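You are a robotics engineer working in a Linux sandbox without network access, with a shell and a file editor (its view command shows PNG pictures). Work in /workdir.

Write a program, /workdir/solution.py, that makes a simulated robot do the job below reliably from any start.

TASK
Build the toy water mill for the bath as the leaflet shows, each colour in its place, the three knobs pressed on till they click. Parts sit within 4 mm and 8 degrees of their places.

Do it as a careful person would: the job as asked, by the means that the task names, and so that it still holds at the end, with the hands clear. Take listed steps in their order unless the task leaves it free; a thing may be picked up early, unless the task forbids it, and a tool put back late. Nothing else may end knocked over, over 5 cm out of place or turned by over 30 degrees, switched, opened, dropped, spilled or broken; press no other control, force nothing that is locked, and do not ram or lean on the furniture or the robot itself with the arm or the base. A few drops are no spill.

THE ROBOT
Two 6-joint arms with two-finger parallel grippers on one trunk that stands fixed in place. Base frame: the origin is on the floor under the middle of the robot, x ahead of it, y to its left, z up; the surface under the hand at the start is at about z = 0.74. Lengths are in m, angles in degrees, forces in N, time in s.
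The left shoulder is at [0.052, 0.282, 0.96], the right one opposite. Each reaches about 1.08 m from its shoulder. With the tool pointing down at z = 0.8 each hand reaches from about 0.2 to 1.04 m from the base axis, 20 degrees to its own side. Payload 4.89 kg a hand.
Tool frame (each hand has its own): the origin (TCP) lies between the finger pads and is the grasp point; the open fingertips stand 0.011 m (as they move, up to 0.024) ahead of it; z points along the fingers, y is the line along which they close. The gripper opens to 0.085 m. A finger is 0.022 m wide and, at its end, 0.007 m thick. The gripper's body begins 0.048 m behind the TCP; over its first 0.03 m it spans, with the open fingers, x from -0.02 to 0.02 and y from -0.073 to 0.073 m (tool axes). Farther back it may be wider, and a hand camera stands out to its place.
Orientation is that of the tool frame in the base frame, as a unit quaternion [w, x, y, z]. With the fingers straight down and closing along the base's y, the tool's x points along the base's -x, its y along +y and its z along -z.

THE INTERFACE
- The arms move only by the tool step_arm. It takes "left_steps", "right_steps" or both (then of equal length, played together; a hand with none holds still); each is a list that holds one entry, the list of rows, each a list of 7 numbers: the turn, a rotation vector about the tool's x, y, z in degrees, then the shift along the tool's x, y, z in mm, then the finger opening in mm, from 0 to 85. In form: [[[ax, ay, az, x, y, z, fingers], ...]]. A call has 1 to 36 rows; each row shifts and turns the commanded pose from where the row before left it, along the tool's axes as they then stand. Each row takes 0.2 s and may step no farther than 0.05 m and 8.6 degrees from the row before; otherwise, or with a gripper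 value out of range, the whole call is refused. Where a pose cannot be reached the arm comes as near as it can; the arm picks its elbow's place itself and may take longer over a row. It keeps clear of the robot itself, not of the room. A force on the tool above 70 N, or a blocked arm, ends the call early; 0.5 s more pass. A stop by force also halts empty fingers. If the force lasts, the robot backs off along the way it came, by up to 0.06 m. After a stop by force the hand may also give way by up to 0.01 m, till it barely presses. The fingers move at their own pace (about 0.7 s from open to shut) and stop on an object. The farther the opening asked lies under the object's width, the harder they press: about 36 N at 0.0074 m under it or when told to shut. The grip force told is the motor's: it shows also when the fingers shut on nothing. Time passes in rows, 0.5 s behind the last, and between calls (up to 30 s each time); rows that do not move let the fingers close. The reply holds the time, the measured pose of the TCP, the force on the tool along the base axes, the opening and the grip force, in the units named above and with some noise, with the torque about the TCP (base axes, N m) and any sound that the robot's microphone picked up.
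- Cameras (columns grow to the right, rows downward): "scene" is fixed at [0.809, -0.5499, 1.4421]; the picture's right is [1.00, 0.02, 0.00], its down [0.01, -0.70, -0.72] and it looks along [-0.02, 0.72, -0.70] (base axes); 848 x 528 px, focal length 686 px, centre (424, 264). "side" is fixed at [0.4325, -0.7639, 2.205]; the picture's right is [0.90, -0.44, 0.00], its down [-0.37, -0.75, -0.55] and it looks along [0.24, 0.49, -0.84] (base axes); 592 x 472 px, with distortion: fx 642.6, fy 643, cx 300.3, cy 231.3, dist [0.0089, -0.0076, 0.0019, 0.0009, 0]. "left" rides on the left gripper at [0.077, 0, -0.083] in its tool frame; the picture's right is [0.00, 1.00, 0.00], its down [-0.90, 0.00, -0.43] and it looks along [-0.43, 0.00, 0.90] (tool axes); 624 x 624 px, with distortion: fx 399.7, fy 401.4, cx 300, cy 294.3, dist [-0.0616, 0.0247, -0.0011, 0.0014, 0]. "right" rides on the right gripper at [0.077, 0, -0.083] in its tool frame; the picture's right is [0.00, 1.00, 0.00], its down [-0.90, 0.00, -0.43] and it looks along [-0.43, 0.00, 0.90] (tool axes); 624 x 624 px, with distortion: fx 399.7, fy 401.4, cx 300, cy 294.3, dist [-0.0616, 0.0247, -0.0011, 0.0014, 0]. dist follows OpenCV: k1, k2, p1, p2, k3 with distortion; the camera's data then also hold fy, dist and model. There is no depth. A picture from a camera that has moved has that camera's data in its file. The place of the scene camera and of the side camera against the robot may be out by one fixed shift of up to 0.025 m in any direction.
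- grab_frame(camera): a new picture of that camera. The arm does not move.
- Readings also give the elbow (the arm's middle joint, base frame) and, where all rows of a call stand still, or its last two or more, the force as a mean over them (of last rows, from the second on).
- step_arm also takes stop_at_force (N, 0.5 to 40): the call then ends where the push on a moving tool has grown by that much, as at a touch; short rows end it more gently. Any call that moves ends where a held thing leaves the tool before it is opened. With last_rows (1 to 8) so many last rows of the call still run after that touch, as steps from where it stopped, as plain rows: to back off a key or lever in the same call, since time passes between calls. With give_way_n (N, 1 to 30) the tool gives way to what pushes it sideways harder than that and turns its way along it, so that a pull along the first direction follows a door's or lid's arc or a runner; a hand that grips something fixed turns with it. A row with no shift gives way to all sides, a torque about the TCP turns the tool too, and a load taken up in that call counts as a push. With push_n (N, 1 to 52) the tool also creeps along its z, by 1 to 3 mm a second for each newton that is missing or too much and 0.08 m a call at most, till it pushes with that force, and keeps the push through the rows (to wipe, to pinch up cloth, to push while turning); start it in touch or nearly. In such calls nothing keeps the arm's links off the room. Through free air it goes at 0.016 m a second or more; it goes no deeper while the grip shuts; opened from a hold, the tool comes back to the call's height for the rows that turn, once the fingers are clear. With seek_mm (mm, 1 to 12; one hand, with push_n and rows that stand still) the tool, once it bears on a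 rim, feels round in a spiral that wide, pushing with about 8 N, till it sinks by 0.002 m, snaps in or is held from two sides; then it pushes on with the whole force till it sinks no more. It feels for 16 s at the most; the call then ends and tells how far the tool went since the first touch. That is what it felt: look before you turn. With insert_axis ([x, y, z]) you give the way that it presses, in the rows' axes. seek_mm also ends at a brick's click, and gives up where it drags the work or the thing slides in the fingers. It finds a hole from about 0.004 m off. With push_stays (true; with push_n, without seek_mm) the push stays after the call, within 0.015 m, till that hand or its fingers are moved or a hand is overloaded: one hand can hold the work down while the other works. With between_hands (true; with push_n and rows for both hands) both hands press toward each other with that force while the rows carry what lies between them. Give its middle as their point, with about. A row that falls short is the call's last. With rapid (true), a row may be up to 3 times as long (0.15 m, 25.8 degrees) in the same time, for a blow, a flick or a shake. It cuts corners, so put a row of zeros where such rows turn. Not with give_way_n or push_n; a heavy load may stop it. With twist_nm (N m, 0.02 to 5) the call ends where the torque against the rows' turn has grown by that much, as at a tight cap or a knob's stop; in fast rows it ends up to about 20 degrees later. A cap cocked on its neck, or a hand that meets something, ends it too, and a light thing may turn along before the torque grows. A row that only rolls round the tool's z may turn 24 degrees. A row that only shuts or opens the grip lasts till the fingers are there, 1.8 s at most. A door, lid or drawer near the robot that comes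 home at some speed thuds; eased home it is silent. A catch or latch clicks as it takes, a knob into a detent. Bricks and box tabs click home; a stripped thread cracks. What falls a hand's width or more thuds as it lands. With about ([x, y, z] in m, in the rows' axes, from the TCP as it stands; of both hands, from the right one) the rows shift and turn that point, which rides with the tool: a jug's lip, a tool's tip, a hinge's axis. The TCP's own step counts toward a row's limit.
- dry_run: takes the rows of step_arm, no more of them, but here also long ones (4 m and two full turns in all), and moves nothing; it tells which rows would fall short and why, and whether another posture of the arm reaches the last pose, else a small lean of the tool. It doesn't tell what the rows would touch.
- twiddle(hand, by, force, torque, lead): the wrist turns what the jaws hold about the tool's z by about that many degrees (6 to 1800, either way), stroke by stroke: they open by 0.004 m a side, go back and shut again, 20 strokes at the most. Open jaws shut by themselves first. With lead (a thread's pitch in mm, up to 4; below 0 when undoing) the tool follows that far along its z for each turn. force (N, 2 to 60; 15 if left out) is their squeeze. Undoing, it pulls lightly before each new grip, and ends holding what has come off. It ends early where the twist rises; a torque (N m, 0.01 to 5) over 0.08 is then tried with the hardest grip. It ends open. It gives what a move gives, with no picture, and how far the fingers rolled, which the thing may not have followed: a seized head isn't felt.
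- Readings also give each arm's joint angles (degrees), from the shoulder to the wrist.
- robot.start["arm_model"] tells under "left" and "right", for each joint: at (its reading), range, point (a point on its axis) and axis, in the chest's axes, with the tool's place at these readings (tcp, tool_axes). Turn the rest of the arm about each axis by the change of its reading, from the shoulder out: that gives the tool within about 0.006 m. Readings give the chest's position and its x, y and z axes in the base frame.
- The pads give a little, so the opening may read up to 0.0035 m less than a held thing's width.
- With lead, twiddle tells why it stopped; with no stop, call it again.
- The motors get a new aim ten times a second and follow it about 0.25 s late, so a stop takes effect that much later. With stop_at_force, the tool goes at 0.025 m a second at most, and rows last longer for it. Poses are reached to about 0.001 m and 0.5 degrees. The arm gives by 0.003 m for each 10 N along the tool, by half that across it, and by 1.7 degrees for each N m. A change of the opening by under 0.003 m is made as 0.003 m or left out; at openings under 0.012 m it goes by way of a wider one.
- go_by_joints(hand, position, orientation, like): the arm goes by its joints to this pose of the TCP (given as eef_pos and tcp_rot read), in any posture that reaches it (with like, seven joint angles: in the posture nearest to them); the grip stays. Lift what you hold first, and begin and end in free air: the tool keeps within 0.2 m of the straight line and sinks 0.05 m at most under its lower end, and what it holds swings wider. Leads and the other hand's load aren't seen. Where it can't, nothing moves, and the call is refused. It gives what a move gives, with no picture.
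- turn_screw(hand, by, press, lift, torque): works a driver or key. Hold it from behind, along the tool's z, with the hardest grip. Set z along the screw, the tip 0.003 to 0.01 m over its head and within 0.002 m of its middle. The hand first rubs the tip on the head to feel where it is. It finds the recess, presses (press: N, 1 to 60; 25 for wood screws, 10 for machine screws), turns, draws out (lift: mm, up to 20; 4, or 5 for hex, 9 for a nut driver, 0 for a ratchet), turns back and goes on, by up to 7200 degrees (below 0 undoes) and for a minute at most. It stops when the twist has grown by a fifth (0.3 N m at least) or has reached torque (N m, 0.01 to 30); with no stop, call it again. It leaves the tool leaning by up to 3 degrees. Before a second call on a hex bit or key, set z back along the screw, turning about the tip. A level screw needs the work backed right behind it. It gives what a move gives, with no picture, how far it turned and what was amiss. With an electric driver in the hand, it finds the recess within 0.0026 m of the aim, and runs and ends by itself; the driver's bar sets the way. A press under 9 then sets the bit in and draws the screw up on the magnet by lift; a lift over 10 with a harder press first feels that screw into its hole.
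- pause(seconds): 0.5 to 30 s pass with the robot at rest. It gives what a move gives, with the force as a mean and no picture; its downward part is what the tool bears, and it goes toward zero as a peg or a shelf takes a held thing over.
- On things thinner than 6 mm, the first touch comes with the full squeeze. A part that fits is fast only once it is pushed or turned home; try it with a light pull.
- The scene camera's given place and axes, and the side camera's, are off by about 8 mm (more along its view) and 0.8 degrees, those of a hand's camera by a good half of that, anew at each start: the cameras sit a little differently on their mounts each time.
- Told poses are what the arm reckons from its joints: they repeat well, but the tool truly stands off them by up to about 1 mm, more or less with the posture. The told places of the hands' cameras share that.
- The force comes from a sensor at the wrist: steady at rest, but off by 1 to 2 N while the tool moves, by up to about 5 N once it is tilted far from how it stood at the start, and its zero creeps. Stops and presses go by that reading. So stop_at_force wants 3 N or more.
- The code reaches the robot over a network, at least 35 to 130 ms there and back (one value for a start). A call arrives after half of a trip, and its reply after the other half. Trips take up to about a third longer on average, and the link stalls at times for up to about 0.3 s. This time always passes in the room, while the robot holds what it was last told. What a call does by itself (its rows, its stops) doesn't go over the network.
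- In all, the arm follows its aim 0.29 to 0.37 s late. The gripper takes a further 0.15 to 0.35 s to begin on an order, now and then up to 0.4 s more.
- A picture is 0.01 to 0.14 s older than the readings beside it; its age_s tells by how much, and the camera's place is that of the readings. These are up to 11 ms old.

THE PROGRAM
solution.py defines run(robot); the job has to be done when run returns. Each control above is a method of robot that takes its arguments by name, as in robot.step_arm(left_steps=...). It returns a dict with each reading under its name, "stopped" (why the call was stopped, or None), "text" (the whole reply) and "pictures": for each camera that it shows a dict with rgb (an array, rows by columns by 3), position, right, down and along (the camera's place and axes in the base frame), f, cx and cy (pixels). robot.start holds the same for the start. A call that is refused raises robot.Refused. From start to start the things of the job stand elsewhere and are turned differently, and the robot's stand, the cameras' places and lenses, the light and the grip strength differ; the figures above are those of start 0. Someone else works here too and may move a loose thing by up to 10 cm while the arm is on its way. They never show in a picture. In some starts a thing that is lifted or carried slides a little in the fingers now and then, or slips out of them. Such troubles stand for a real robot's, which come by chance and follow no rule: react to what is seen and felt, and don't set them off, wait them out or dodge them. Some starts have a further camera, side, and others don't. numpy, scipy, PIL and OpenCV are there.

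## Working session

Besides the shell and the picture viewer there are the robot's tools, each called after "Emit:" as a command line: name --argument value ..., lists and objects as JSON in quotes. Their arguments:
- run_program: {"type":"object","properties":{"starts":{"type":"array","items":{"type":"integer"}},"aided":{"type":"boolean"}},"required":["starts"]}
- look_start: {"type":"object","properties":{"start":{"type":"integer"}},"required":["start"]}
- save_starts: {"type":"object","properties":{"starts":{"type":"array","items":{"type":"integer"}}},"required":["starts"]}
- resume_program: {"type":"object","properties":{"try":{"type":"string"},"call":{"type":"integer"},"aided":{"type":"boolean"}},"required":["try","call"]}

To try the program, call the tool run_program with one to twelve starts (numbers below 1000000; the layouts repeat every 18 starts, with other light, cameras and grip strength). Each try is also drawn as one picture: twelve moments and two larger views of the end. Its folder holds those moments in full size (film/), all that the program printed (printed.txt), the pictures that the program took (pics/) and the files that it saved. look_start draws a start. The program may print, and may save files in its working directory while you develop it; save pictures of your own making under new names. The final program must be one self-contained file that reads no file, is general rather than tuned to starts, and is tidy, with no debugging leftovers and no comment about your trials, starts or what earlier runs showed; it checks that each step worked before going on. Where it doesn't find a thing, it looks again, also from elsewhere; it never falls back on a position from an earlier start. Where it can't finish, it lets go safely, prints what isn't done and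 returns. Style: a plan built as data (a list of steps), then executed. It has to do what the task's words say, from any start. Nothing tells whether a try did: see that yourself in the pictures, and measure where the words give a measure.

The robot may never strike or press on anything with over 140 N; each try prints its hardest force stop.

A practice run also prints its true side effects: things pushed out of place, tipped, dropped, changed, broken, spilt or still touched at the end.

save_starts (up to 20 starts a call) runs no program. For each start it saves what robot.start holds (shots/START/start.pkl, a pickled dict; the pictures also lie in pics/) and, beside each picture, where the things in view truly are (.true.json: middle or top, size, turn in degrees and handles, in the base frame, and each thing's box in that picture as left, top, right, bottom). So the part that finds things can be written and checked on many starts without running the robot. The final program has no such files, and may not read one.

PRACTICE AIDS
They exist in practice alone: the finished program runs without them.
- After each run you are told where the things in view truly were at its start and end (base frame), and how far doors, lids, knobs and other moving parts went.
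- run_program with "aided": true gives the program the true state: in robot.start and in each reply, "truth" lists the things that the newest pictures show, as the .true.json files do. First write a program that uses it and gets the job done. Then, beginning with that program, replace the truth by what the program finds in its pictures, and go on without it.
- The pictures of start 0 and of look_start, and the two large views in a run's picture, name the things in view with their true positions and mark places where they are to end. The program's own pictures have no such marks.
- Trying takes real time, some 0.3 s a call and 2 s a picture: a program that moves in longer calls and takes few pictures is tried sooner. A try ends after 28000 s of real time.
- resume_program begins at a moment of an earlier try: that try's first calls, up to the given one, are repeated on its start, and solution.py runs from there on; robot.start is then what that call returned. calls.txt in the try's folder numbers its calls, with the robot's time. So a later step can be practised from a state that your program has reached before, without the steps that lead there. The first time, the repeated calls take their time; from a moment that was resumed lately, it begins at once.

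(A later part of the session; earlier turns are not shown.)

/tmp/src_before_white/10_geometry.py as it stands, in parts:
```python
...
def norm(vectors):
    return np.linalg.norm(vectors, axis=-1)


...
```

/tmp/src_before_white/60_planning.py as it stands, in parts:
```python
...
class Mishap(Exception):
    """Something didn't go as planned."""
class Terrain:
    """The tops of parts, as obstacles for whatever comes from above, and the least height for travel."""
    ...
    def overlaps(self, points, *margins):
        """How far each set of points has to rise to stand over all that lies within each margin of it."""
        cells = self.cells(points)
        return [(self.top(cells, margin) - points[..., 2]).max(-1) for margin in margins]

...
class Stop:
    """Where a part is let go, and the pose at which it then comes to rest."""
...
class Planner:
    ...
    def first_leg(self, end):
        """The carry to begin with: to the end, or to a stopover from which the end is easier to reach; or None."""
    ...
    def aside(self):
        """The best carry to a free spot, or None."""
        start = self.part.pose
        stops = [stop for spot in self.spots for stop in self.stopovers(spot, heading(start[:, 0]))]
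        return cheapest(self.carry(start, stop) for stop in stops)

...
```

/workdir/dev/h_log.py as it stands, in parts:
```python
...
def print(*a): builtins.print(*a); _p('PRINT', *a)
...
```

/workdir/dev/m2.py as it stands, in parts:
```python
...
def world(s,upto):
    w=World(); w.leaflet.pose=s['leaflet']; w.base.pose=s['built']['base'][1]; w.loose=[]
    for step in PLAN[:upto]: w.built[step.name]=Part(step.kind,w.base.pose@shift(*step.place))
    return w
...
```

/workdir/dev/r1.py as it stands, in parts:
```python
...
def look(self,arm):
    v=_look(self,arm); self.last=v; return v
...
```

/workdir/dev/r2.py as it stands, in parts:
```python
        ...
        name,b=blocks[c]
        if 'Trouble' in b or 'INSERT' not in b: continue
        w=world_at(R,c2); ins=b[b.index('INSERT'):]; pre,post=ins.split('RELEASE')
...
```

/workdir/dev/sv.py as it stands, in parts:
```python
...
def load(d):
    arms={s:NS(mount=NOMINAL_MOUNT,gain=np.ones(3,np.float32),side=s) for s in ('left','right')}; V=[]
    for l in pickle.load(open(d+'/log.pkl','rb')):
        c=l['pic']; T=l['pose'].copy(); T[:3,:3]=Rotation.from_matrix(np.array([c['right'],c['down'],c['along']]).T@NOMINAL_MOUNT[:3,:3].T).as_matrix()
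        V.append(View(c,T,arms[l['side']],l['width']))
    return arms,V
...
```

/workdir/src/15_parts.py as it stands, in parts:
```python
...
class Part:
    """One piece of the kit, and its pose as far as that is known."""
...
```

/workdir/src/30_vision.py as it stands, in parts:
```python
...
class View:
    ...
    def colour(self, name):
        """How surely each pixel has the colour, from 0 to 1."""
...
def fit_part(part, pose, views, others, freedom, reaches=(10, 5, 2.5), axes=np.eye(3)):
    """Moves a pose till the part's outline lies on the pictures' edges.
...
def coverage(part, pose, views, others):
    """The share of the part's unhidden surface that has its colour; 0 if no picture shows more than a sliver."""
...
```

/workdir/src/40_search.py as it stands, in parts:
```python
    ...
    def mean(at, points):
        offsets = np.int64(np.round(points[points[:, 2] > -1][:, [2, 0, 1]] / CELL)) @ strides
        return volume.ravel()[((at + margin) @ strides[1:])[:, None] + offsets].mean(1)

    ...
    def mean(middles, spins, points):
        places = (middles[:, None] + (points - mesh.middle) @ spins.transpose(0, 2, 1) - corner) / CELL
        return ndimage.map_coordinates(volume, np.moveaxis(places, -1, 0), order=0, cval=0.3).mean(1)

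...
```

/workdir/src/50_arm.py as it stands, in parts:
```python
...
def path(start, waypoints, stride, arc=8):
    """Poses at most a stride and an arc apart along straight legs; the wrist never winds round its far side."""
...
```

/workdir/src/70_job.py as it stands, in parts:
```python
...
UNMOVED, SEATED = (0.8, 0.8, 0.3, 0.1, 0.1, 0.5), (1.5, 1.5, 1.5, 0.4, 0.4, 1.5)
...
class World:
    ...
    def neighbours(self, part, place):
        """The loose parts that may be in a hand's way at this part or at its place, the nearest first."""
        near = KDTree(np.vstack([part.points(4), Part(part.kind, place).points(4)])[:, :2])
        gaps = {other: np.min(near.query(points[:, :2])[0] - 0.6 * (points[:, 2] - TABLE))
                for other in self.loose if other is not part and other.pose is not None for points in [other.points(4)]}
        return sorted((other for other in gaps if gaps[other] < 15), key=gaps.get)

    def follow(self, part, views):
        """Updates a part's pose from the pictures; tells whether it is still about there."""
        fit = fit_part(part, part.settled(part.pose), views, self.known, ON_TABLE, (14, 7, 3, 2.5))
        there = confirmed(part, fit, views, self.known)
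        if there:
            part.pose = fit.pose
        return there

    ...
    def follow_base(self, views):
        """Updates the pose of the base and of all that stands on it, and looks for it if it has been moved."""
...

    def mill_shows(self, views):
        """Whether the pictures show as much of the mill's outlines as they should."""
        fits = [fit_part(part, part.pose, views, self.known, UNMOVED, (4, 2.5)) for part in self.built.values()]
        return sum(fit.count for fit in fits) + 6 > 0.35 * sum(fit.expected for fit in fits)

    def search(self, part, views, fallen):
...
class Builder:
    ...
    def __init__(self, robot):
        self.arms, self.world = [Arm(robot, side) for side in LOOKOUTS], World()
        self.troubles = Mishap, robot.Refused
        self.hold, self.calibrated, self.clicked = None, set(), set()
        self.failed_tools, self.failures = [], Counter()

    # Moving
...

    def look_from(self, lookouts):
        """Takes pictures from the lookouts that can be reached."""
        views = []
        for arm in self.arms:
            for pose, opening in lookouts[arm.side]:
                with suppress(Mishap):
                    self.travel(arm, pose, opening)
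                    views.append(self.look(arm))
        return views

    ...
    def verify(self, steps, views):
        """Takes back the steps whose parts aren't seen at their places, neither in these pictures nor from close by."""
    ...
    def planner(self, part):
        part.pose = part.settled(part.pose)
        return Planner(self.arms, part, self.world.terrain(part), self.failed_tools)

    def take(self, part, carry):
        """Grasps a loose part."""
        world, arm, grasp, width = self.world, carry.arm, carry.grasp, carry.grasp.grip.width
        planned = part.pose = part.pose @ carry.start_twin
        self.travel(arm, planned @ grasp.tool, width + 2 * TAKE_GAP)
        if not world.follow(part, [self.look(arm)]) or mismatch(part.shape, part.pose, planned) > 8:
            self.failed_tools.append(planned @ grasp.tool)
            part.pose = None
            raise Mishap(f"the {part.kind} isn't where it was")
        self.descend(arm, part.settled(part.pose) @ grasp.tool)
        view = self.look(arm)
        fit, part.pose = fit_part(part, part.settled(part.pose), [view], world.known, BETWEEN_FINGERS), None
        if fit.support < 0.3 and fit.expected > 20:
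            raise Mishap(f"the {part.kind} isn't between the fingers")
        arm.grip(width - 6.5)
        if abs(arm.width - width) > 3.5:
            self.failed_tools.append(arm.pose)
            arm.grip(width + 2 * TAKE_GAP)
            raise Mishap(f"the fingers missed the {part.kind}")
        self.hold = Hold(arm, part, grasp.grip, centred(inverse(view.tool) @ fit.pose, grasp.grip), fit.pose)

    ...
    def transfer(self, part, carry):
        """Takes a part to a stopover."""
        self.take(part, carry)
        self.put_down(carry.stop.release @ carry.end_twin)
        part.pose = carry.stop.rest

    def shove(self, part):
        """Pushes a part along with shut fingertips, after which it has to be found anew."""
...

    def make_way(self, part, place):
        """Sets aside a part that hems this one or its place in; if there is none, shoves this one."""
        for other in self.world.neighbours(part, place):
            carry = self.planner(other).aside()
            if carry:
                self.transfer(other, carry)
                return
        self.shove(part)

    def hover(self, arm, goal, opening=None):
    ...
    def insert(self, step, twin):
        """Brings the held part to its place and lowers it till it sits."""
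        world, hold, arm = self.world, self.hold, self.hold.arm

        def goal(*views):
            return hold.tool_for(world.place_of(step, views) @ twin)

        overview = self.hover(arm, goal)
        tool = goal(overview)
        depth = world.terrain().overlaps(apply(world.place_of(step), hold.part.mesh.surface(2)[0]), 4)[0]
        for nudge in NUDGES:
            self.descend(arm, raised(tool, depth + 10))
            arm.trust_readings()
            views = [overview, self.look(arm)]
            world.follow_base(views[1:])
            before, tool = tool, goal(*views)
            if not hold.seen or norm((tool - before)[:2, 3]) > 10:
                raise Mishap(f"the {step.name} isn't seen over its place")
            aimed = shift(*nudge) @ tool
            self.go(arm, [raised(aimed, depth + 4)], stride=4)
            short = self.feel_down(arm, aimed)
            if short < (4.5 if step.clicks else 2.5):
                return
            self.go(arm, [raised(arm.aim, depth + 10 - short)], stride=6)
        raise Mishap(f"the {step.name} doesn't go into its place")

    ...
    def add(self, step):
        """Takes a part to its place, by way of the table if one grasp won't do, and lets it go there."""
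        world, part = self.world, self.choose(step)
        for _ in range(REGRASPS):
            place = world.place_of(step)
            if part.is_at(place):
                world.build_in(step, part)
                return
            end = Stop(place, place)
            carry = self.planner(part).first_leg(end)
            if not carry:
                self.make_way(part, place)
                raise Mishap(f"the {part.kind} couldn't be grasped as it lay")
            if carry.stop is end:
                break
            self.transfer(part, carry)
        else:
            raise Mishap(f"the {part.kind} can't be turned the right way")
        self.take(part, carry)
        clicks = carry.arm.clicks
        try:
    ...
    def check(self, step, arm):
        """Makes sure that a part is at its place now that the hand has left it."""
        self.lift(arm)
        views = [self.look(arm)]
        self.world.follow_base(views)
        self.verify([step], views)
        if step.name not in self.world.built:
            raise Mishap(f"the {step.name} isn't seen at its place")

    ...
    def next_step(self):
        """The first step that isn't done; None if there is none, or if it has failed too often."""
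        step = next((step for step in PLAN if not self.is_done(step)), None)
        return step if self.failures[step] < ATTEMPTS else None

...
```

```bash
cd /workdir/dev; sed -i "s/if 'Trouble' in b or 'INSERT' not in b: continue/if 'Trouble' in b or 'INSERT' not in b or b[b.index('INSERT'):].count('RELEASE')!=1: continue/" r2.py; export OMP_NUM_THREADS=1 OPENBLAS_NUM_THREADS=1; timeout 560 python3 r2.py 0 > /tmp/ra.txt 2>&1; tail -n 3 /tmp/ra.txt; cat > r3.py <<'E'
import pickle,numpy as np
from collections import Counter
R=pickle.load(open('/tmp/r2_0.pkl','rb'))+pickle.load(open('/tmp/r2_1.pkl','rb')); print(len(R))
for r in R:
    nm,i,who,step,n,c,e,vis,cov=r
    if (vis>0.02 and cov<0.35) or (e>=15 and c<0.35*e): print(nm[4:],i,who,step,'|',n,'%d/%d vis %.2f cov %.2f'%(c,e,vis,cov))
E
python3 r3.py | head -120
```

```text
    rel=int(re.findall(r'#(\d+) t',pre)[-1]); a=R.V[held[0]].arm; a.read(R.log[rel-1][2]); part=w.built[name]; hold=inverse(a.pose)@part.pose
                                                                                                ~~~~~~~^^^^^^
KeyError: 'long bridge'
5426
start10 24 hover left orange pillar | buoy 0/0 vis 0.05 cov 0.16
start10 29 hover middle orange pillar | left orange pillar 21/22 vis 0.46 cov 0.29
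start10 31 check middle orange pillar | left orange pillar 23/23 vis 0.46 cov 0.32
start10 31 check middle orange pillar | middle orange pillar 58/64 vis 0.45 cov 0.31
start10 46 hover purple pillar | middle orange pillar 34/34 vis 0.46 cov 0.27
start10 48 check purple pillar | middle orange pillar 35/35 vis 0.46 cov 0.28
start10 66 hover small funnel | buoy 39/42 vis 0.50 cov 0.35
start10 67 low small funnel | purple pillar 6/6 vis 0.03 cov 0.31
start10 68 check small funnel | spinner 19/28 vis 0.25 cov 0.30
start10 72 low red knob | yellow wheel 8/10 vis 0.03 cov 0.25
start10 73 check red knob | spinner 53/62 vis 0.28 cov 0.26
start10 74 press red knob | purple pillar 2/2 vis 0.10 cov 0.35
start10 82 hover middle green pillar | pink wheel 22/63 vis 0.26 cov 0.82
start10 82 hover middle green pillar | spinner 11/12 vis 0.18 cov 0.26
start10 84 check middle green pillar | spinner 13/14 vis 0.20 cov 0.23
start12 29 hover middle orange pillar | left orange pillar 25/26 vis 0.40 cov 0.22
start12 30 low middle orange pillar | left orange pillar 40/47 vis 0.27 cov 0.29
start12 31 check middle orange pillar | left orange pillar 28/32 vis 0.34 cov 0.24
start12 40 low long bridge | purple pillar 6/6 vis 0.03 cov 0.28
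start12 47 hover pink wheel | red wheel 12/12 vis 0.05 cov 0.34
start12 57 hover small funnel | spinner 13/17 vis 0.18 cov 0.35
start12 58 low small funnel | purple pillar 4/7 vis 0.02 cov 0.00
start12 62 hover red knob | buoy 54/63 vis 0.44 cov 0.35
start12 62 hover red knob | spinner 55/65 vis 0.31 cov 0.33
start12 63 low red knob | buoy 59/67 vis 0.44 cov 0.32
start12 63 low red knob | spinner 42/55 vis 0.29 cov 0.31
start12 64 check red knob | buoy 55/62 vis 0.44 cov 0.34
start12 64 check red knob | spinner 36/45 vis 0.24 cov 0.17
start12 65 press red knob | spinner 50/58 vis 0.27 cov 0.28
start12 67 press red knob | spinner 7/9 vis 0.25 cov 0.27
start12 81 hover middle green pillar | purple pillar 6/6 vis 0.04 cov 0.23
start12 81 hover middle green pillar | spinner 12/14 vis 0.19 cov 0.26
start12 82 low middle green pillar | left green pillar 18/18 vis 0.06 cov 0.34
start12 83 check middle green pillar | middle orange pillar 6/6 vis 0.06 cov 0.15
start12 83 check middle green pillar | purple pillar 4/6 vis 0.04 cov 0.19
start12 83 check middle green pillar | spinner 12/14 vis 0.20 cov 0.25
start12 98 hover short bridge | long bridge 15/15 vis 0.05 cov 0.33
start12 98 hover short bridge | left green pillar 4/7 vis 0.04 cov 0.00
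start12 99 low short bridge | long bridge 15/15 vis 0.05 cov 0.33
start12 99 low short bridge | left green pillar 7/8 vis 0.04 cov 0.00
start12 100 check short bridge | long bridge 6/6 vis 0.05 cov 0.20
start12 103 hover left white knob | left orange pillar 9/9 vis 0.05 cov 0.10
start12 103 hover left white knob | middle orange pillar 3/3 vis 0.05 cov 0.10
start12 103 hover left white knob | purple pillar 0/3 vis 0.03 cov 0.19
start12 104 low left white knob | left orange pillar 11/11 vis 0.05 cov 0.16
start12 104 low left white knob | middle orange pillar 4/4 vis 0.05 cov 0.14
start12 105 check left white knob | left orange pillar 8/8 vis 0.04 cov 0.14
start12 105 check left white knob | middle orange pillar 3/3 vis 0.04 cov 0.16
start12 105 check left white knob | purple pillar 0/5 vis 0.02 cov 0.18
start12 106 press left white knob | spinner 3/3 vis 0.03 cov 0.00
start12 109 hover middle white knob | left orange pillar 4/4 vis 0.04 cov 0.12
start12 109 hover middle white knob | middle orange pillar 1/1 vis 0.04 cov 0.09
start12 109 hover middle white knob | purple pillar 0/2 vis 0.04 cov 0.15
start12 109 hover middle white knob | spinner 34/43 vis 0.25 cov 0.20
start12 110 low middle white knob | left orange pillar 5/5 vis 0.04 cov 0.30
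start12 110 low middle white knob | middle orange pillar 1/1 vis 0.04 cov 0.11
start12 110 low middle white knob | purple pillar 2/2 vis 0.05 cov 0.22
start12 110 low middle white knob | spinner 30/40 vis 0.25 cov 0.23
start12 111 check middle white knob | left orange pillar 3/3 vis 0.04 cov 0.12
start12 111 check middle white knob | middle orange pillar 1/1 vis 0.04 cov 0.06
start12 111 check middle white knob | purple pillar 1/1 vis 0.03 cov 0.16
start12 111 check middle white knob | spinner 34/44 vis 0.25 cov 0.21
start12 112 press middle white knob | left orange pillar 5/5 vis 0.04 cov 0.20
start12 112 press middle white knob | middle orange pillar 1/1 vis 0.04 cov 0.09
start12 112 press middle white knob | purple pillar 1/2 vis 0.04 cov 0.16
start12 112 press middle white knob | spinner 33/40 vis 0.25 cov 0.23
start12 127 hover large funnel | long bridge 3/4 vis 0.13 cov 0.30
start12 129 check large funnel | spinner 0/1 vis 0.06 cov 0.02
start11 29 hover middle orange pillar | left orange pillar 23/23 vis 0.32 cov 0.19
start11 30 low middle orange pillar | left orange pillar 20/20 vis 0.26 cov 0.22
start11 31 check middle orange pillar | left orange pillar 21/21 vis 0.30 cov 0.16
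start11 31 check middle orange pillar | middle orange pillar 75/82 vis 0.47 cov 0.34
start11 34 hover purple pillar | middle orange pillar 32/38 vis 0.46 cov 0.26
start11 36 check purple pillar | middle orange pillar 36/38 vis 0.46 cov 0.27
start11 39 hover long bridge | left orange pillar 13/13 vis 0.07 cov 0.00
start11 39 hover long bridge | purple pillar 2/4 vis 0.02 cov 0.15
start11 40 low long bridge | left orange pillar 11/13 vis 0.03 cov 0.00
start11 47 hover pink wheel | buoy 11/13 vis 0.13 cov 0.24
start11 48 low pink wheel | buoy 3/8 vis 0.08 cov 0.00
start11 49 check pink wheel | buoy 13/13 vis 0.07 cov 0.23
start11 57 hover small funnel | purple pillar 7/9 vis 0.07 cov 0.35
start11 58 low small funnel | spinner 13/14 vis 0.07 cov 0.23
start11 59 check small funnel | middle orange pillar 34/35 vis 0.14 cov 0.34
start11 59 check small funnel | spinner 25/44 vis 0.24 cov 0.33
start11 62 hover red knob | spinner 59/74 vis 0.33 cov 0.34
start11 63 low red knob | spinner 41/53 vis 0.29 cov 0.32
start11 64 check red knob | purple pillar 1/1 vis 0.03 cov 0.22
start11 64 check red knob | spinner 50/63 vis 0.27 cov 0.20
start11 65 press red knob | spinner 54/56 vis 0.28 cov 0.25
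start11 68 hover left green pillar | spinner 7/11 vis 0.24 cov 0.04
start11 69 low left green pillar | spinner 9/14 vis 0.23 cov 0.03
start11 70 check left green pillar | spinner 4/11 vis 0.24 cov 0.05
start11 73 hover middle green pillar | spinner 49/56 vis 0.28 cov 0.30
start11 78 hover short bridge | buoy 6/6 vis 0.19 cov 0.25
start11 79 low short bridge | buoy 5/5 vis 0.17 cov 0.27
start11 80 check short bridge | buoy 6/6 vis 0.14 cov 0.15
start11 83 hover left white knob | left orange pillar 6/6 vis 0.07 cov 0.16
start11 83 hover left white knob | middle orange pillar 7/7 vis 0.06 cov 0.26
start11 83 hover left white knob | purple pillar 3/4 vis 0.05 cov 0.26
start11 84 low left white knob | left orange pillar 5/5 vis 0.08 cov 0.23
start11 84 low left white knob | middle orange pillar 8/8 vis 0.08 cov 0.22
start11 85 check left white knob | left orange pillar 4/4 vis 0.07 cov 0.15
start11 85 check left white knob | middle orange pillar 5/5 vis 0.06 cov 0.17
start11 85 check left white knob | purple pillar 3/4 vis 0.04 cov 0.27
start11 86 press left white knob | left orange pillar 3/3 vis 0.04 cov 0.13
start11 86 press left white knob | middle orange pillar 5/5 vis 0.05 cov 0.17
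start11 86 press left white knob | purple pillar 1/3 vis 0.04 cov 0.15
start11 89 hover middle white knob | red wheel 11/11 vis 0.04 cov 0.30
start11 89 hover middle white knob | middle orange pillar 7/7 vis 0.08 cov 0.18
start11 89 hover middle white knob | spinner 44/52 vis 0.27 cov 0.25
start11 90 low middle white knob | middle orange pillar 10/10 vis 0.08 cov 0.17
start11 90 low middle white knob | purple pillar 6/6 vis 0.07 cov 0.32
start11 90 low middle white knob | spinner 48/55 vis 0.27 cov 0.24
start11 91 check middle white knob | left orange pillar 5/5 vis 0.06 cov 0.31
start11 91 check middle white knob | middle orange pillar 6/6 vis 0.07 cov 0.10
start11 91 check middle white knob | spinner 46/55 vis 0.28 cov 0.20
start11 92 press middle white knob | red wheel 8/8 vis 0.03 cov 0.19
start11 92 press middle white knob | left orange pillar 3/3 vis 0.04 cov 0.12
start11 92 press middle white knob | middle orange pillar 4/4 vis 0.05 cov 0.10Traceback (most recent call last):
  File "/workdir/dev/r3.py", line 6, in <module>
    if (vis>0.02 and cov<0.35) or (e>=15 and c<0.35*e): print(nm[4:],i,who,step,'|',n,'%d/%d vis %.2f cov %.2f'%(c,e,vis,cov))
                                                        ~~~~~^^^^^^^^^^^^^^^^^^^^^^^^^^^^^^^^^^^^^^^^^^^^^^^^^^^^^^^^^^^^^^^^^
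BrokenPipeError: [Errno 32] Broken pipe
```

```bash
cd /workdir/dev; sed -i "s/if 'Trouble' in b or 'INSERT' not in b or/if name not in st[c2]['built'] or 'Trouble' in b or 'INSERT' not in b or/" r2.py; export OMP_NUM_THREADS=1 OPENBLAS_NUM_THREADS=1; timeout 560 python3 r2.py 0 > /tmp/ra.txt 2>&1; tail -n 1 /tmp/ra.txt; cat > r3.py <<'E'
import pickle,numpy as np
from collections import Counter
R=pickle.load(open('/tmp/r2_0.pkl','rb'))+pickle.load(open('/tmp/r2_1.pkl','rb')); print(len(R),len({r[0] for r in R}))
for r in R:
    nm,i,who,step,n,c,e,vis,cov=r
    if e>=10 and c<0.35*e and cov<0.5: print(nm[4:],i,who,step,'|',n,'%d/%d vis %.2f cov %.2f'%(c,e,vis,cov))
# how often is each part checkable in the check view after each step
steps=[]; names=[]
for r in R:
    if r[3] not in steps: steps.append(r[3])
tab={}
for nm,i,who,step,n,c,e,vis,cov in R:
    tab.setdefault((step,n),{}).setdefault(nm,0)
    tab[step,n][nm]=max(tab[step,n][nm],e)
for s in steps: print('%-21s'%s,' '.join('%3.0f'%(100*np.mean([e>=15 for e in tab[s,n].values()])) if (s,n) in tab else '   ' for n in steps))
E
python3 r3.py | head -90
```

```text
017_start42 4796
9420 22
start37 75 check middle green pillar | spinner 4/13 vis 0.15 cov 0.17
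start40 91 check short bridge | long bridge 5/18 vis 0.05 cov 0.48
start24 25 low left orange pillar | red wheel 2/11 vis 0.03 cov 0.41
start24 73 check red knob | pink wheel 2/14 vis 0.01 cov 0.25
start36 75 check middle green pillar | left green pillar 0/52 vis 0.38 cov 0.00
start36 80 check short bridge | pink wheel 0/16 vis 0.03 cov 0.41
start36 80 check short bridge | middle green pillar 5/30 vis 0.12 cov 0.20
start36 121 check left green pillar | middle green pillar 0/17 vis 0.07 cov 0.00
red wheel             100                                                                
yellow wheel          100 100                                                            
buoy                   41 100 100                                                        
left orange pillar     86  59  50 100                                                    
middle orange pillar  100  91 100  73 100                                                
purple pillar           5 100 100   0  95 100                                            
long bridge             0   5  90  10  90  90 100                                        
pink wheel             67 100  67 100 100   5 100 100                                    
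spinner                 5 100 100   0 100 100 100  24 100                                
small funnel            0  24 100   0  86  95 100 100 100 100                            
red knob                5  71 100   5 100  86 100  10 100 100 100                        
left green pillar      19  10  52  86  38   5 100 100   0  62  43 100 100                
middle green pillar    10  14  76  14  81  10 100 100  52 100  95  90 100                
short bridge            0   0  16   0   0   0  79  16   0  16  89  26  89 100            
left white knob         6   0 100   6   0   0 100 100   0  39   6  94 100 100 100        
middle white knob       0   0 100   6   0   0 100 100 100 100 100  89 100 100 100 100    
large funnel            0   0  94   0   0   0  22  50   0  22  39   6   6 100 100 100 100
```

```bash
cd /workdir; python3 - <<'E'
import sys; sys.path.insert(0,'/workdir/dev'); from ed import *
sub('70_job',[
("""    def follow(self, part, views):
""","""    def lying_over(self, part, place):
        \"\"\"The loose parts that would keep this one from coming down to its place.\"\"\"
        points = Part(part.kind, place).points(3)
        return [other for other in self.neighbours(part, place) if Terrain([other]).overlaps(points, 0)[0] > 2]

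    def follow(self, part, views):
"""),
("""    def mill_shows(self, views):
        \"\"\"Whether the pictures show as much of the mill's outlines as they should.\"\"\"
        fits = [fit_part(part, part.pose, views, self.known, UNMOVED, (4, 2.5)) for part in self.built.values()]
        return sum(fit.count for fit in fits) + 6 > 0.35 * sum(fit.expected for fit in fits)
""","""    def mill_fits(self, views):
        return {part: fit_part(part, part.pose, views, self.known, UNMOVED, (4, 2.5)) for part in self.built.values()}

    def mill_shows(self, views):
        \"\"\"Whether the pictures show as much of the mill's outlines as they should.\"\"\"
        fits = self.mill_fits(views).values()
        return sum(fit.count for fit in fits) + 6 > 0.35 * sum(fit.expected for fit in fits)

    def absent(self, views):
        \"\"\"The parts of the mill that the pictures should show, but show neither by outline nor by colour.\"\"\"
        return [part for part, fit in self.mill_fits(views).items()
                if fit.expected >= 20 and fit.support < 0.25 and coverage(part, part.pose, views, self.known) < 0.3]
"""),
("""        self.failed_tools, self.failures = [], Counter()
""","""        self.failed_tools, self.failures, self.doubts = [], Counter(), set()
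"""),
("""    def look_from(self, lookouts):
""","""    def look_at_mill(self, arm):
        \"\"\"A picture that updates where the mill stands. A part that it misses is looked into, once for each step.\"\"\"
        view, step = self.look(arm), self.next_step()
        self.world.follow_base([view])
        for part in self.world.absent([view]):
            if (step, part) not in self.doubts:
                self.doubts.add((step, part))
                raise Mishap(f"the mill's {part.kind} isn't seen")
        return view

    def look_from(self, lookouts):
"""),
("""            view = self.look(arm)
            self.world.follow_base([view])
            if norm(""","""            view = self.look_at_mill(arm)
            if norm("""),
("""            views = [overview, self.look(arm)]
            world.follow_base(views[1:])
            before, tool = tool, goal(*views)
""","""            before, tool = tool, goal(overview, self.look_at_mill(arm))
"""),
("""        views = [self.look(arm)]
        self.world.follow_base(views)
        self.verify([step], views)
""","""        self.verify([step], [self.look_at_mill(arm)])
"""),
("""    def make_way(self, part, place):
        \"\"\"Sets aside a part that hems this one or its place in; if there is none, shoves this one.\"\"\"
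        for other in self.world.neighbours(part, place):
            carry = self.planner(other).aside()
            if carry:
                self.transfer(other, carry)
                return
        self.shove(part)
""","""    def make_way(self, others, stuck):
        \"\"\"Sets aside the first of the others that can be grasped; if none can, shoves the part that is stuck.\"\"\"
        for other in others:
            carry = self.planner(other).aside()
            if carry:
                self.transfer(other, carry)
                return
        self.shove(stuck)
"""),
("""            end = Stop(place, place)
            carry = self.planner(part).first_leg(end)
            if not carry:
                self.make_way(part, place)
""","""            blockers, end = world.lying_over(part, place), Stop(place, place)
            if blockers:
                self.make_way(blockers, blockers[0])
                raise Mishap(f"something lay over the {step.name}'s place")
            carry = self.planner(part).first_leg(end)
            if not carry:
                self.make_way(world.neighbours(part, place), part)
"""),
])
E
awk 'length>120' src/*.py; grep -n "isn't between" -B22 runs/017_start43/out.txt | cut -c1-220 | head -60
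```

```text
25-    find green pillar ('289/334', array([873. , -48. , 786.7]), array([ 0., -0.,  1.]), '') 5.5s
26-    find green pillar ('234/234', array([922.5, -52. , 787.2]), array([0., 0., 1.]), '') 4.5s
27-    find red wheel ('127/130', array([875. , 452.9, 765.2]), array([-0.,  0.,  1.]), '') 5.2s
28-    find yellow wheel ('49/50', array([659.7, 338.5, 765.8]), array([ 0., -0.,  1.]), '') 4.4s
29-    find pink wheel ('125/145', array([ 912.9, -132.3,  765.4]), array([ 0., -0.,  1.]), '') 5.5s
30-    find large funnel ('98/102', array([759.1, 302. , 761.9]), array([-0.,  0.,  1.]), '') 4.6s
31-    find small funnel ('167/174', array([ 828.6, -121.6,  758. ]), array([-0., -0.,  1.]), '') 4.6s
32-    find buoy ('198/204', array([740.3,  56.3, 764.1]), array([ 0., -0.,  1.]), '') 4.6s
33-    find spinner ('239/286', array([808.8, -44.6, 746.7]), array([-0., -0.,  1.]), '') 4.4s
34-    find sieve ('105/105', array([757.2, 420. , 752.8]), array([-0.,  0.,  1.]), '') 3.5s
35-    find red knob ('150/155', array([805.4, 172.5, 750.4]), array([-0.,  0.,  1.]), '') 3.1s
36-    find white knob ('125/134', array([806. ,  74.6, 750.9]), array([-0., -0.,  1.]), '') 2.5s
37-    find white knob ('122/136', array([727.9, 107. , 750.7]), array([ 0., -0.,  1.]), '') 2.6s
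38-PERFORM red wheel call 16 real 96
39-TAKE red wheel left cost 2.8 w 58 bite 16 8/-96>8/-87 real 106
40-  #17 t57 r n26  [ 520.6 -480.5 1040.7] F [-0.38, -0.25, -0.07] w 85.2  g-p [-0.6  0.5 -0.7]
41-  #18 t62 l n20  [874.1 453.6 875.2] F [-0.24, -0.23, 0.46] w 70.5  g-p [ 0.9 -0.3  0.6]
42-  #19 LOOK left pic 7
43-    fit red wheel v1 60/60 cov 0.92 at [875.9 452.9 765.4] d [ 0.9   0.02 -0.05  0.   -0.   -0.17] 
44-  #20 t68 l n6 6 [876.1 453.1 769. ] F [-0.22, -0.14, 0.6] w 70.5  g-p [-0.2  0.3 -0. ]
45-  #21 LOOK left pic 8
46-    fit red wheel v1 0/96 cov 0.00 at [875.9 452.9 765.4] d [ 0.  0. -0.  0. -0. -0.] 
47:PRINT Trouble: the red wheel isn't between the fingers
```

```bash
cd /workdir; sed -n 47,130p runs/017_start43/out.txt | grep -v "    fit .* v7" | cut -c1-200 | head -70; grep -n "PERFORM left orange" -A32 runs/017_start43/out.txt | cut -c1-200
```

```text
PRINT Trouble: the red wheel isn't between the fingers
SURVEY  real 126
  #22 t71 l n9  [876.3 453.1 876.1] F [-0.67, -0.23, 0.29] w 70.5  g-p [-0.4  0.3 -0.3]
  #23 t75 l n18  [710.  170.6 990. ] F [-0.19, 0.03, -0.09] w 85.2  g-p [ 0.  -0.6  0. ]
  #24 LOOK left pic 9
  #25 t78 l n8  [ 809.8  189.3 1019.9] F [-0.06, -0.18, 0.45] w 45.2  g-p [0.2 0.7 0.1]
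  #26 LOOK left pic 10
  #27 t81 l n11  [ 810.7  390.  1019.6] F [0.04, -0.33, -0.26] w 85.2  g-p [-0.7  0.   0.4]
  #28 LOOK left pic 11
  #29 t84 l n8  [700.3 430.4 989.7] F [-0.22, -0.09, -0.14] w 45.2  g-p [-0.3 -0.4  0.3]
  #30 LOOK left pic 12
  #31 t87 l n11  [ 520.5  500.4 1039.3] F [-0.29, 0.11, -0.02] w 45.2  g-p [-0.5 -0.4  0.7]
  #32 t92 r n20  [ 701.  -130.5  990.3] F [-0.28, 0.2, 0.03] w 85.2  g-p [-1.   0.5 -0.3]
  #33 LOOK right pic 13
  #34 t94 r n7  [ 810.6 -149.6 1019.2] F [0.21, 0.13, 0.07] w 45.2  g-p [-0.6 -0.4  0.8]
  #35 LOOK right pic 14
  #36 t97 r n10  [ 800.2  -30.  1020.2] F [0.14, -0.68, -0.47] w 85.2  g-p [-0.2  0.  -0.2]
  #37 LOOK right pic 15
TRACK_DOWN  real 149
    find red wheel ('94/97', array([955.8, 491.1, 765.5]), array([0., 0., 1.]), '') 5.0s
INSPECT  real 154
  #38 t110 r n26  [ 520.3 -480.6 1041.3] F [-0.24, 0.21, -0.02] w 85.2  g-p [-0.3  0.6 -1.3]
  #39 t115 l n21  [905.4 490.3 874.4] F [0.47, -0.28, 0.32] w 85.2  g-p [-0.3  0.8 -0.1]
  #40 LOOK left pic 16
  #41 t119 l n16  [946.9 440.9 874.2] F [-0.44, 0.45, -0.97] w 85.2  g-p [0.1 0.3 0.1]
  #42 LOOK left pic 17
  #43 t126 l n29  [947.5 541.  874.5] F [-0.52, -0.43, 1.48] w 85.2  g-p [-0.5  0.1 -0.2]
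  #44 LOOK left pic 18
    find red wheel ('205/221', array([957. , 491.5, 765.3]), array([-0., -0.,  1.]), '') 2.6s
PERFORM red wheel call 44 real 173
TAKE red wheel left cost 0.6 w 58 bite 12 7/-6>7/4 real 175
  #45 t134 l n15  [956.  491.8 871.1] F [-0.11, 0.04, 0.11] w 70.5  g-p [ 0.1 -0.2 -0.6]
  #46 LOOK left pic 19
    fit red wheel v1 96/97 cov 0.97 at [957.1 491.5 765.5] d [ 0.02  0.01  0.04  0.   -0.   -0.09] 
  #47 t140 l n6 6 [956.1 491.7 772.9] F [0.15, -0.21, 0.4] w 70.5  g-p [-0.  -0.1  0.1]
  #48 LOOK left pic 20
    fit red wheel v1 141/141 cov 0.91 at [957.5 491.4 765.5] d [ 0.44 -0.12  0.04  0.01  0.02  0.07] 
  #49 t142 l n1  [956.1 491.7 773.2] F [0.11, -0.2, 0.54] w 57.6 
INSERT  real 184
  #50 t145 l n9  [955.9 491.5 794.4] F [-0.01, -0.3, -0.54] w 57.6  g-p [0.2 0.1 0.4]
  #51 t149 l n17  [913.5 202.8 848.7] F [0.14, 0.15, -0.27] w 57.6  g-p [-0.3  0.6  0. ]
  #52 LOOK left pic 21
    held red wheel 115/118 d [-0.03 -0.06 -0.23  0.2   0.27 -0.03] 
    fit base v1 220/220 cov 0.97 at [917.8 153.  767.9] d [ 0.08 -0.56 -0.09  0.03 -0.   -0.27] 
  #53 t151 l n4 6 [913.7 203.1 834.9] F [0.22, -0.04, -0.05] w 57.6  g-p [-0.1 -0.2 -0.2]
  #54 LOOK left pic 22
    held red wheel 118/118 d [ 0.03  0.01 -0.03  0.    0.02  0.04] 
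    fit base v1 183/187 cov 0.98 at [918.1 153.3 767.8] d [ 0.22  0.22 -0.16  0.03  0.01  0.  ] 
  #55 t153 l n4  [913.8 202.8 828.7] F [0.2, -0.1, 0.23] w 57.6  g-p [-0.1  0.4  0. ]
  #56 t159 l n26 5 [914.5 203.4 795.3] F [-0.58, -0.03, 4.5] w 57.6 stopped in row 26 (left hand): TOUCH g-p [-0.8 -0.2 -1.8]
RELEASE  real 198
  #57 t161 l n1  [914.5 203.3 795.3] F [0.1, -0.27, 0.2] w 65.7 
  #58 t164 l n9  [914.7 203.  877.1] F [-0.03, 0.01, -0.25] w 65.7  g-p [-1.   0.2 -0.1]
  #59 LOOK left pic 23
    fit base v1 288/291 cov 0.95 at [917.9 153.2 767.9] d [-0.15 -0.09 -0.09  0.02  0.01 -0.02] 
    check red wheel True v1 71/71 cov 0.84 off [ 0.4  -0.37 -0.04] 
PERFORM yellow wheel call 59 real 204
TAKE yellow wheel left cost 1.0 w 58 bite 12 15/-19>15/3 real 205
  #60 t169 l n15  [658.6 338.1 878.2] F [-0.25, -0.29, 0.27] w 69.6  g-p [-0.8  0.9 -1.4]
  #61 LOOK left pic 24
    fit yellow wheel v1 99/101 cov 0.95 at [660.  338.5 765.6] d [ 0.39  0.08  0.12  0.   -0.    0.12] 
  #62 t175 l n6 6 [658.4 339.1 772.9] F [0.2, -0.28, 0.61] w 69.6  g-p [-0.3  0.  -0.1]
  #63 LOOK left pic 25
    fit yellow wheel v1 122/134 cov 0.87 at [660.5 338.6 765.6] d [ 0.43  0.11  0.14 -0.02  0.04 -0.09] 
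  #64 t177 l n1  [658.3 339.1 773.2] F [0.16, -0.33, 0.84] w 58.0 
INSERT  real 213
175:PERFORM left orange pillar call 89 real 263
176-TAKE orange pillar left cost 0.9 w 22 bite 16 8/29>7/-42 real 264
177-  #90 t236 l n15  [846.6 336.  883.1] F [-0.21, -0.14, -0.4] w 33.1  g-p [ 0.5  0.9 -0.7]
178-  #91 LOOK left pic 34
179-    fit orange pillar v1 95/95 cov 0.85 at [848.6 337.3 788.9] d [ 0.6  -0.07 -0.09  0.04 -0.03 -0.02] 
180-  #92 t241 l n5 6 [847.  337.2 807.7] F [-0.1, -0.01, -0.07] w 33.1  g-p [ 0.7 -0.4  0.5]
181-  #93 LOOK left pic 35
182-    fit orange pillar v1 126/135 cov 0.89 at [848.7 337.6 788.7] d [ 0.05  0.24 -0.27  0.05 -0.01  0.89] 
183-  #94 t243 l n1  [847.1 337.1 807.9] F [-0.3, 0.05, -0.04] w 22.0 
184-INSERT  real 273
185-  #95 t246 l n9  [846.9 337.1 829.6] F [-0.16, 0.08, -1.1] w 22.0  g-p [ 0.8 -0.3  0.4]
186-  #96 t250 l n16  [910.  253.8 880.7] F [-0.4, 0.1, -0.24] w 22.0  g-p [0.2 0.1 0.7]
187-  #97 LOOK left pic 36
188-    held orange pillar 83/94 d [-0.06 -0.08 -0.5  -0.56  0.05  0.12] 
189-    fit base v1 206/209 cov 0.97 at [917.1 153.8 767.9] d [ 0.65  0.81 -0.12 -0.    0.01 -0.05] 
190-  #98 t253 l n4 6 [910.7 254.5 849.1] F [0.01, -0.03, 0.05] w 22.0  g-p [0.2 0.2 0.3]
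191-  #99 LOOK left pic 37
192-    held orange pillar 80/95 d [ 0.1  -0.02 -0.12  0.06  0.05  0.12] 
193-    fit base v1 185/187 cov 0.97 at [917.2 153.9 767.8] d [ 0.05  0.07 -0.16  0.    0.01 -0.  ] 
194-  #100 t255 l n4  [910.2 255.1 843.4] F [0.12, -0.04, 0.12] w 22.0  g-p [ 0.7 -0.3  0.1]
195-  #101 t257 l n18 5 [910.6 254.7 835.1] F [-0.2, -0.1, -0.2] w 22.0 stopped in row 10 (left hand): TOUCH g-p [  0.3   0.1 -14.6]
196-  #102 t259 l n5  [910.5 254.7 849.3] F [-0.08, -0.04, -0.52] w 22.0  g-p [0.4 0.1 0.1]
197-  #103 t261 l n3 6 [910.5 254.7 849.3] F [-0.06, 0.02, -0.6] w 22.0  g-p [0.4 0.1 0.2]
198-  #104 LOOK left pic 38
199-    held orange pillar 80/94 d [ 0.11 -0.11 -0.11  0.09 -0.06  0.11] 
200-    fit base v1 189/190 cov 0.96 at [916.9 154.4 767.8] d [-0.32  0.54 -0.16  0.01  0.01  0.2 ] 
201-  #105 t263 l n4  [910.  255.5 843.5] F [0.01, 0.09, 0.12] w 22.0  g-p [ 0.1 -0.1  0.1]
202-  #106 t267 l n18 5 [909.6 255.5 821.8] F [0.02, -0.08, 2.32] w 22.0  g-p [ 0.5 -0.1 -1.2]
203-RELEASE  real 298
204-  #107 t268 l n1  [909.5 255.5 820.9] F [0.11, 0.02, 1.17] w 29.6 
205-  #108 t271 l n9  [909.4 255.5 896.2] F [-0.26, -0.01, -0.09] w 29.6  g-p [ 0.7 -0.1 -0.1]
206-  #109 LOOK left pic 39
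207-    fit base v1 241/244 cov 0.95 at [916.1 155.4 767.8] d [-0.81  0.97 -0.15 -0.01  0.02  0.24] 
```

```bash
cd /workdir; grep -n "met something" -B24 runs/017_start40/out.txt | cut -c1-240; grep -n "PERFORM short bridge" -A1 runs/017_start40/out.txt
```

```text
446-    held green pillar 95/102 d [ 0.09  0.01 -0.21 -0.08 -0.21  0.  ] 
447-    fit base v1 73/74 cov 0.98 at [873.2 142.1 768.1] d [-0.95  0.86  0.09  0.04 -0.    0.12] 
448-    fit orange pillar v1 36/39 cov 0.62 at [873.  142.5 803.3] d [-0.08 -0.17  0.    0.04  0.07  0.01] 
449-  #232 t527 r n4 6 [865.6 138.  937.5] F [-1.0, -1.05, 0.22] w 21.6  g-p [-0.3 -0.2  0. ]
450-  #233 LOOK right pic 74
451-    held green pillar 95/102 d [ 0.01  0.04 -0.01  0.05  0.02  0.01] 
452-    fit base v1 84/85 cov 0.98 at [873.  142.5 768.1] d [-0.17  0.33  0.07  0.02 -0.01 -0.03] 
453-    fit orange pillar v2 76/80 cov 0.64 at [872.9 142.4 803.3] d [ 0.08 -0.41  0.    0.01  0.05  0.  ] 
454-  #234 t529 r n4  [865.5 137.7 931.2] F [-1.2, -0.54, 0.0] w 21.6  g-p [-0.3  0.   0.3]
455-  #235 t533 r n17 5 [865.8 138.1 911.4] F [-1.43, -0.33, 3.05] w 21.6  g-p [-0.6 -0.4 -2.1]
456-RELEASE  real 577
457-  #236 t534 r n1  [865.9 138.1 909.1] F [-1.44, -0.57, 1.41] w 29.6 
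458-  #237 t537 r n9  [865.6 137.8 975. ] F [-1.05, -0.4, -0.31] w 29.6  g-p [-0.4 -0.1  0.4]
459-  #238 LOOK right pic 75
460-    fit base v1 66/66 cov 0.97 at [873.  142.4 768. ] d [-0.04 -0.03  0.02  0.01 -0.01 -0.07] 
461-    check middle green pillar True v1 102/104 cov 0.86 off [-0.84 -0.62  0.53] 
462-PERFORM short bridge call 238 real 582
463-TAKE short bridge left cost 3.0 w 50 bite 2.5 -0/-97>-0/-90 real 582
464-  #239 t545 r n33  [ 522.6 -474.5 1040.5] F [-0.1, 0.6, -0.3] w 29.6 
465-  #240 t546 r n3  [ 520.2 -479.  1041.3] F [0.03, 0.63, 0.21] w 29.6  g-p [-0.2 -1.  -1.3]
466-  #241 t553 l n32  [ 671.4 -124.3  877.3] F [1.07, 0.42, -0.45] w 62.8  g-p [-0.1 -0.1 -0.7]
467-  #242 LOOK left pic 76
468-    fit short bridge v1 213/230 cov 0.98 at [ 671.7 -126.1  744. ] d [ 0.41 -1.66 -0.03  0.    0.   -0.  ] 
469-  #243 t559 l n7 6 [ 671.9 -126.5  766.1] F [0.09, 1.0, 5.33] w 62.8 stopped in row 7 (left hand): TOUCH g-p [-0.2  0.4 -3.4]
470:PRINT Trouble: the left hand met something on its way down
462:PERFORM short bridge call 238 real 582
463-TAKE short bridge left cost 3.0 w 50 bite 2.5 -0/-97>-0/-90 real 582
--
518:PERFORM short bridge call 266 real 643
519-TAKE short bridge left cost 2.9 w 50 bite 2.5 -0/-97>0/-90 real 644
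```

```bash
cd /workdir; sed -n 470,532p runs/017_start40/out.txt | grep -i "short\|^  #26[6-9]\|^  #27" | cut -c1-240; grep "find short bridge" runs/017_start40/out.txt
```

```text
    fit short bridge v7 9/150 cov 0.40 at [ 660.9 -127.1  744. ] d [-10.79  -1.06   0.    -0.    -0.    23.97] 
    find short bridge ('138/146', array([ 643.8, -177.7,  743.9]), array([-0., -0.,  1.]), '') 6.4s
  #266 LOOK right pic 86
    find short bridge ('516/657', array([ 643.7, -177.9,  744.2]), array([0., 0., 1.]), '') 3.0s
PERFORM short bridge call 266 real 643
TAKE short bridge left cost 2.9 w 50 bite 2.5 -0/-97>0/-90 real 644
  #267 t623 r n22  [ 520.8 -479.8 1039.9] F [-0.65, 0.39, -0.07] w 85.3  g-p [-0.8 -0.2  0.1]
  #268 t630 l n34  [ 642.9 -177.9  876.4] F [0.96, 0.21, -0.16] w 62.4  g-p [0.8 0.  0.2]
  #269 LOOK left pic 87
    fit short bridge v1 219/240 cov 0.95 at [ 644.  -179.3  744. ] d [ 0.27 -1.45 -0.01 -0.   -0.   -0.08] 
  #270 t636 l n7 6 [ 644.5 -179.5  762.2] F [0.33, 0.6, -0.57] w 62.4  g-p [-0.5  0.2  0.5]
  #271 LOOK left pic 88
    fit short bridge v1 206/277 cov 0.92 at [ 644.2 -179.6  743.8] d [ 0.25 -0.27 -0.17  0.01  0.   -0.  ] 
  #272 t638 l n1  [ 644.5 -179.5  762.4] F [0.25, 0.75, -0.27] w 50.0 
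  #273 t641 l n9  [ 644.  -179.4  784.2] F [0.92, -0.45, -1.23] w 50.0  g-p [-0.   0.1  0.3]
  #274 t647 l n27  [872.5 191.3 972.1] F [0.6, 0.3, -0.82] w 50.0  g-p [-0.5  0.5  0.3]
  #275 LOOK left pic 89
    held short bridge 175/198 d [ 0.01  0.02 -0.11 -0.01 -0.05  0.22] 
    find short bridge ('144/163', array([ 671.3, -124.4,  744.1]), array([-0., -0.,  1.]), '') 1.4s
    find short bridge ('138/146', array([ 643.8, -177.7,  743.9]), array([-0., -0.,  1.]), '') 6.4s
    find short bridge ('516/657', array([ 643.7, -177.9,  744.2]), array([0., 0., 1.]), '') 3.0s
```

```bash
cd /workdir; grep -n "PRINT\|find \|SHOVE\|MAKE_WAY\|TAKE long\|TAKE large\|TAKE short\|SLID\|heard" runs/017_start42/out.txt | sed -n 20,90p | cut -c1-220
```

```text
204:TAKE long bridge left cost 3.5 w 50 bite 2.5 0/-95>-0/-89 real 292
215:PRINT Trouble: the long bridge slipped out of the fingers
271:    find long bridge ('832/1118', array([786.2, 170.6, 743.7]), array([ 0.  , -0.01, -1.  ]), '') 10.0s
281:    find long bridge ('761/955', array([786.5, 170.5, 786. ]), array([0., 0., 1.]), '') 9.4s
283:    find red knob None 5.3s
285:    find white knob ('30/37', array([775. , 121.6, 759.3]), array([ 0.08, -0.43,  0.9 ]), '') 6.7s
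294:    find white knob ('36/40', array([774.4, 121.1, 757.7]), array([ 0.49, -0.31,  0.82]), '') 3.9s
306:    find white knob None 4.7s
328:    find red knob ('36/51', array([806. , 281.8, 749.3]), array([ 0.11, -0.17,  0.98]), '') 9.9s
337:    find red knob ('36/44', array([806.9, 282. , 750.5]), array([-0.,  0.,  1.]), '') 2.7s
349:    find white knob ('17/27', array([586. , 746.7, 752.4]), array([0.78, 0.62, 0.09]), '') 9.7s
358:    find white knob None 1.8s
359:    find white knob None 10.6s
361:MAKE_WAY  real 524
362:SHOVE  real 524
363:PRINT Trouble: the long bridge couldn't be grasped as it lay
417:    find long bridge None 10.4s
419:    find red knob None 4.2s
421:    find white knob ('17/31', array([585.5, 606.3, 760.1]), array([-0.23,  0.68, -0.69]), '') 4.5s
431:    find white knob None 1.9s
432:    find white knob None 6.2s
434:    find white knob None 6.7s
456:    find long bridge None 19.2s
458:    find red knob None 9.0s
460:    find white knob None 12.4s
462:    find white knob None 10.8s
464:PRINT Trouble: no long bridge is found
516:    find long bridge ('468/1109', array([774. , 122.4, 743.9]), array([ 0.  , -0.02, -1.  ]), '') 11.2s
526:    find long bridge None 8.8s
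527:    find long bridge ('1740/1964', array([786.5, 170.5, 785.7]), array([0.  , 0.01, 1.  ]), '') 17.4s
536:    find long bridge ('753/951', array([786.5, 170.5, 785.9]), array([-0.,  0.,  1.]), '') 7.7s
538:    find red knob None 6.1s
540:    find white knob None 6.7s
542:    find white knob None 6.6s
564:    find red knob None 9.4s
566:    find white knob ('18/41', array([585.2, 747.1, 750.6]), array([ 0.99,  0.16, -0.  ]), '') 11.0s
575:    find white knob None 1.7s
576:    find white knob None 12.2s
578:    find white knob None 11.8s
580:MAKE_WAY  real 955
581:SHOVE  real 955
587:PRINT Trouble: the long bridge couldn't be grasped as it lay
620:    find long bridge ('868/894', array([746.2, 155.4, 773.1]), array([-0.04,  0.12,  0.99]), '') 10.0s
630:    find long bridge ('831/992', array([746.5, 155.6, 772.8]), array([-0.04,  0.12,  0.99]), '') 6.6s
632:    find red knob ('105/109', array([809.5, 288.2, 750.5]), array([-0., -0.,  1.]), '') 4.9s
641:    find red knob ('121/124', array([809.5, 288.5, 750.6]), array([-0.,  0.,  1.]), '') 3.0s
653:    find white knob ('127/139', array([776. ,  83.8, 750.6]), array([-0.,  0.,  1.]), '') 5.1s
662:    find white knob ('92/130', array([776.3,  83.9, 750.5]), array([-0.,  0.,  1.]), '') 4.8s
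674:    find white knob ('109/126', array([783.9, 127.7, 750.5]), array([-0., -0.,  1.]), '') 5.1s
683:    find white knob ('80/108', array([784.3, 127.7, 750.4]), array([-0., -0.,  1.]), '') 3.9s
695:TAKE long bridge left cost 7.1 w 50 bite 1 2/71>-0/90 real 1110
741:    SLID pink wheel 91/99 d [ 0.4  -0.03 -1.81 -0.26 -3.04 -0.  ] 
853:  #410 t1321 l n4  [859.6  44.5 895.8] F [-1.32, -0.57, 14.71] w 0.0 heard: snap g-p [-0.5 -0.1 -8.6]
916:TAKE short bridge left cost 3.1 w 50 bite 2.5 -0/-101>-0/-90 real 1357
928:PRINT Trouble: the short bridge slipped out of the fingers
965:    find short bridge ('542/575', array([735. ,  33.2, 743.9]), array([0., 0., 1.]), '') 6.2s
975:    find short bridge ('542/676', array([735.1,  33.4, 744. ]), array([0., 0., 1.]), '') 4.4s
977:TAKE short bridge left cost 3.5 w 50 bite 2.5 0/-93>0/-90 real 1425
1020:    SLID white knob 5/10 d [  1.03   0.   -10.2   -0.01   0.73   0.  ] 
1028:PRINT Trouble: the left white knob isn't seen over its place
1074:    find white knob ('36/40', array([ 762.9, -112.2,  750.4]), array([ 0., -0.,  1.]), '') 6.0s
1083:    find white knob ('122/149', array([ 762.7, -112.5,  750.5]), array([0., 0., 1.]), '') 4.7s
1132:  #552 t1672 l n4  [860.3 243.1 962.6] F [-0.74, -0.63, 24.02] w 0.0 heard: snap g-p [ -0.8   0.4 -13.3]
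1171:  #575 t1717 l n4  [860.7 143.2 962.6] F [-0.89, -0.42, 16.04] w 0.0 heard: snap g-p [-0.8  0.2 -8.4]
1174:TAKE large funnel left cost 0.8 w 56 bite 16 7/7>7/-60 real 1657
1195:PRINT Trouble: the large funnel isn't seen over its place
1241:    find large funnel ('145/150', array([790.1, 376.3, 762. ]), array([-0., -0.,  1.]), '') 6.7s
1251:    find large funnel ('225/259', array([790.2, 376.2, 762. ]), array([-0., -0.,  1.]), '') 3.0s
1253:TAKE large funnel left cost 0.9 w 56 bite 16 7/14>7/46 real 1740
1264:PRINT Trouble: the large funnel slipped out of the fingers
1300:    find large funnel ('244/248', array([821.7, 396.1, 760.3]), array([0.89, 0.09, 0.44]), '') 7.5s
```

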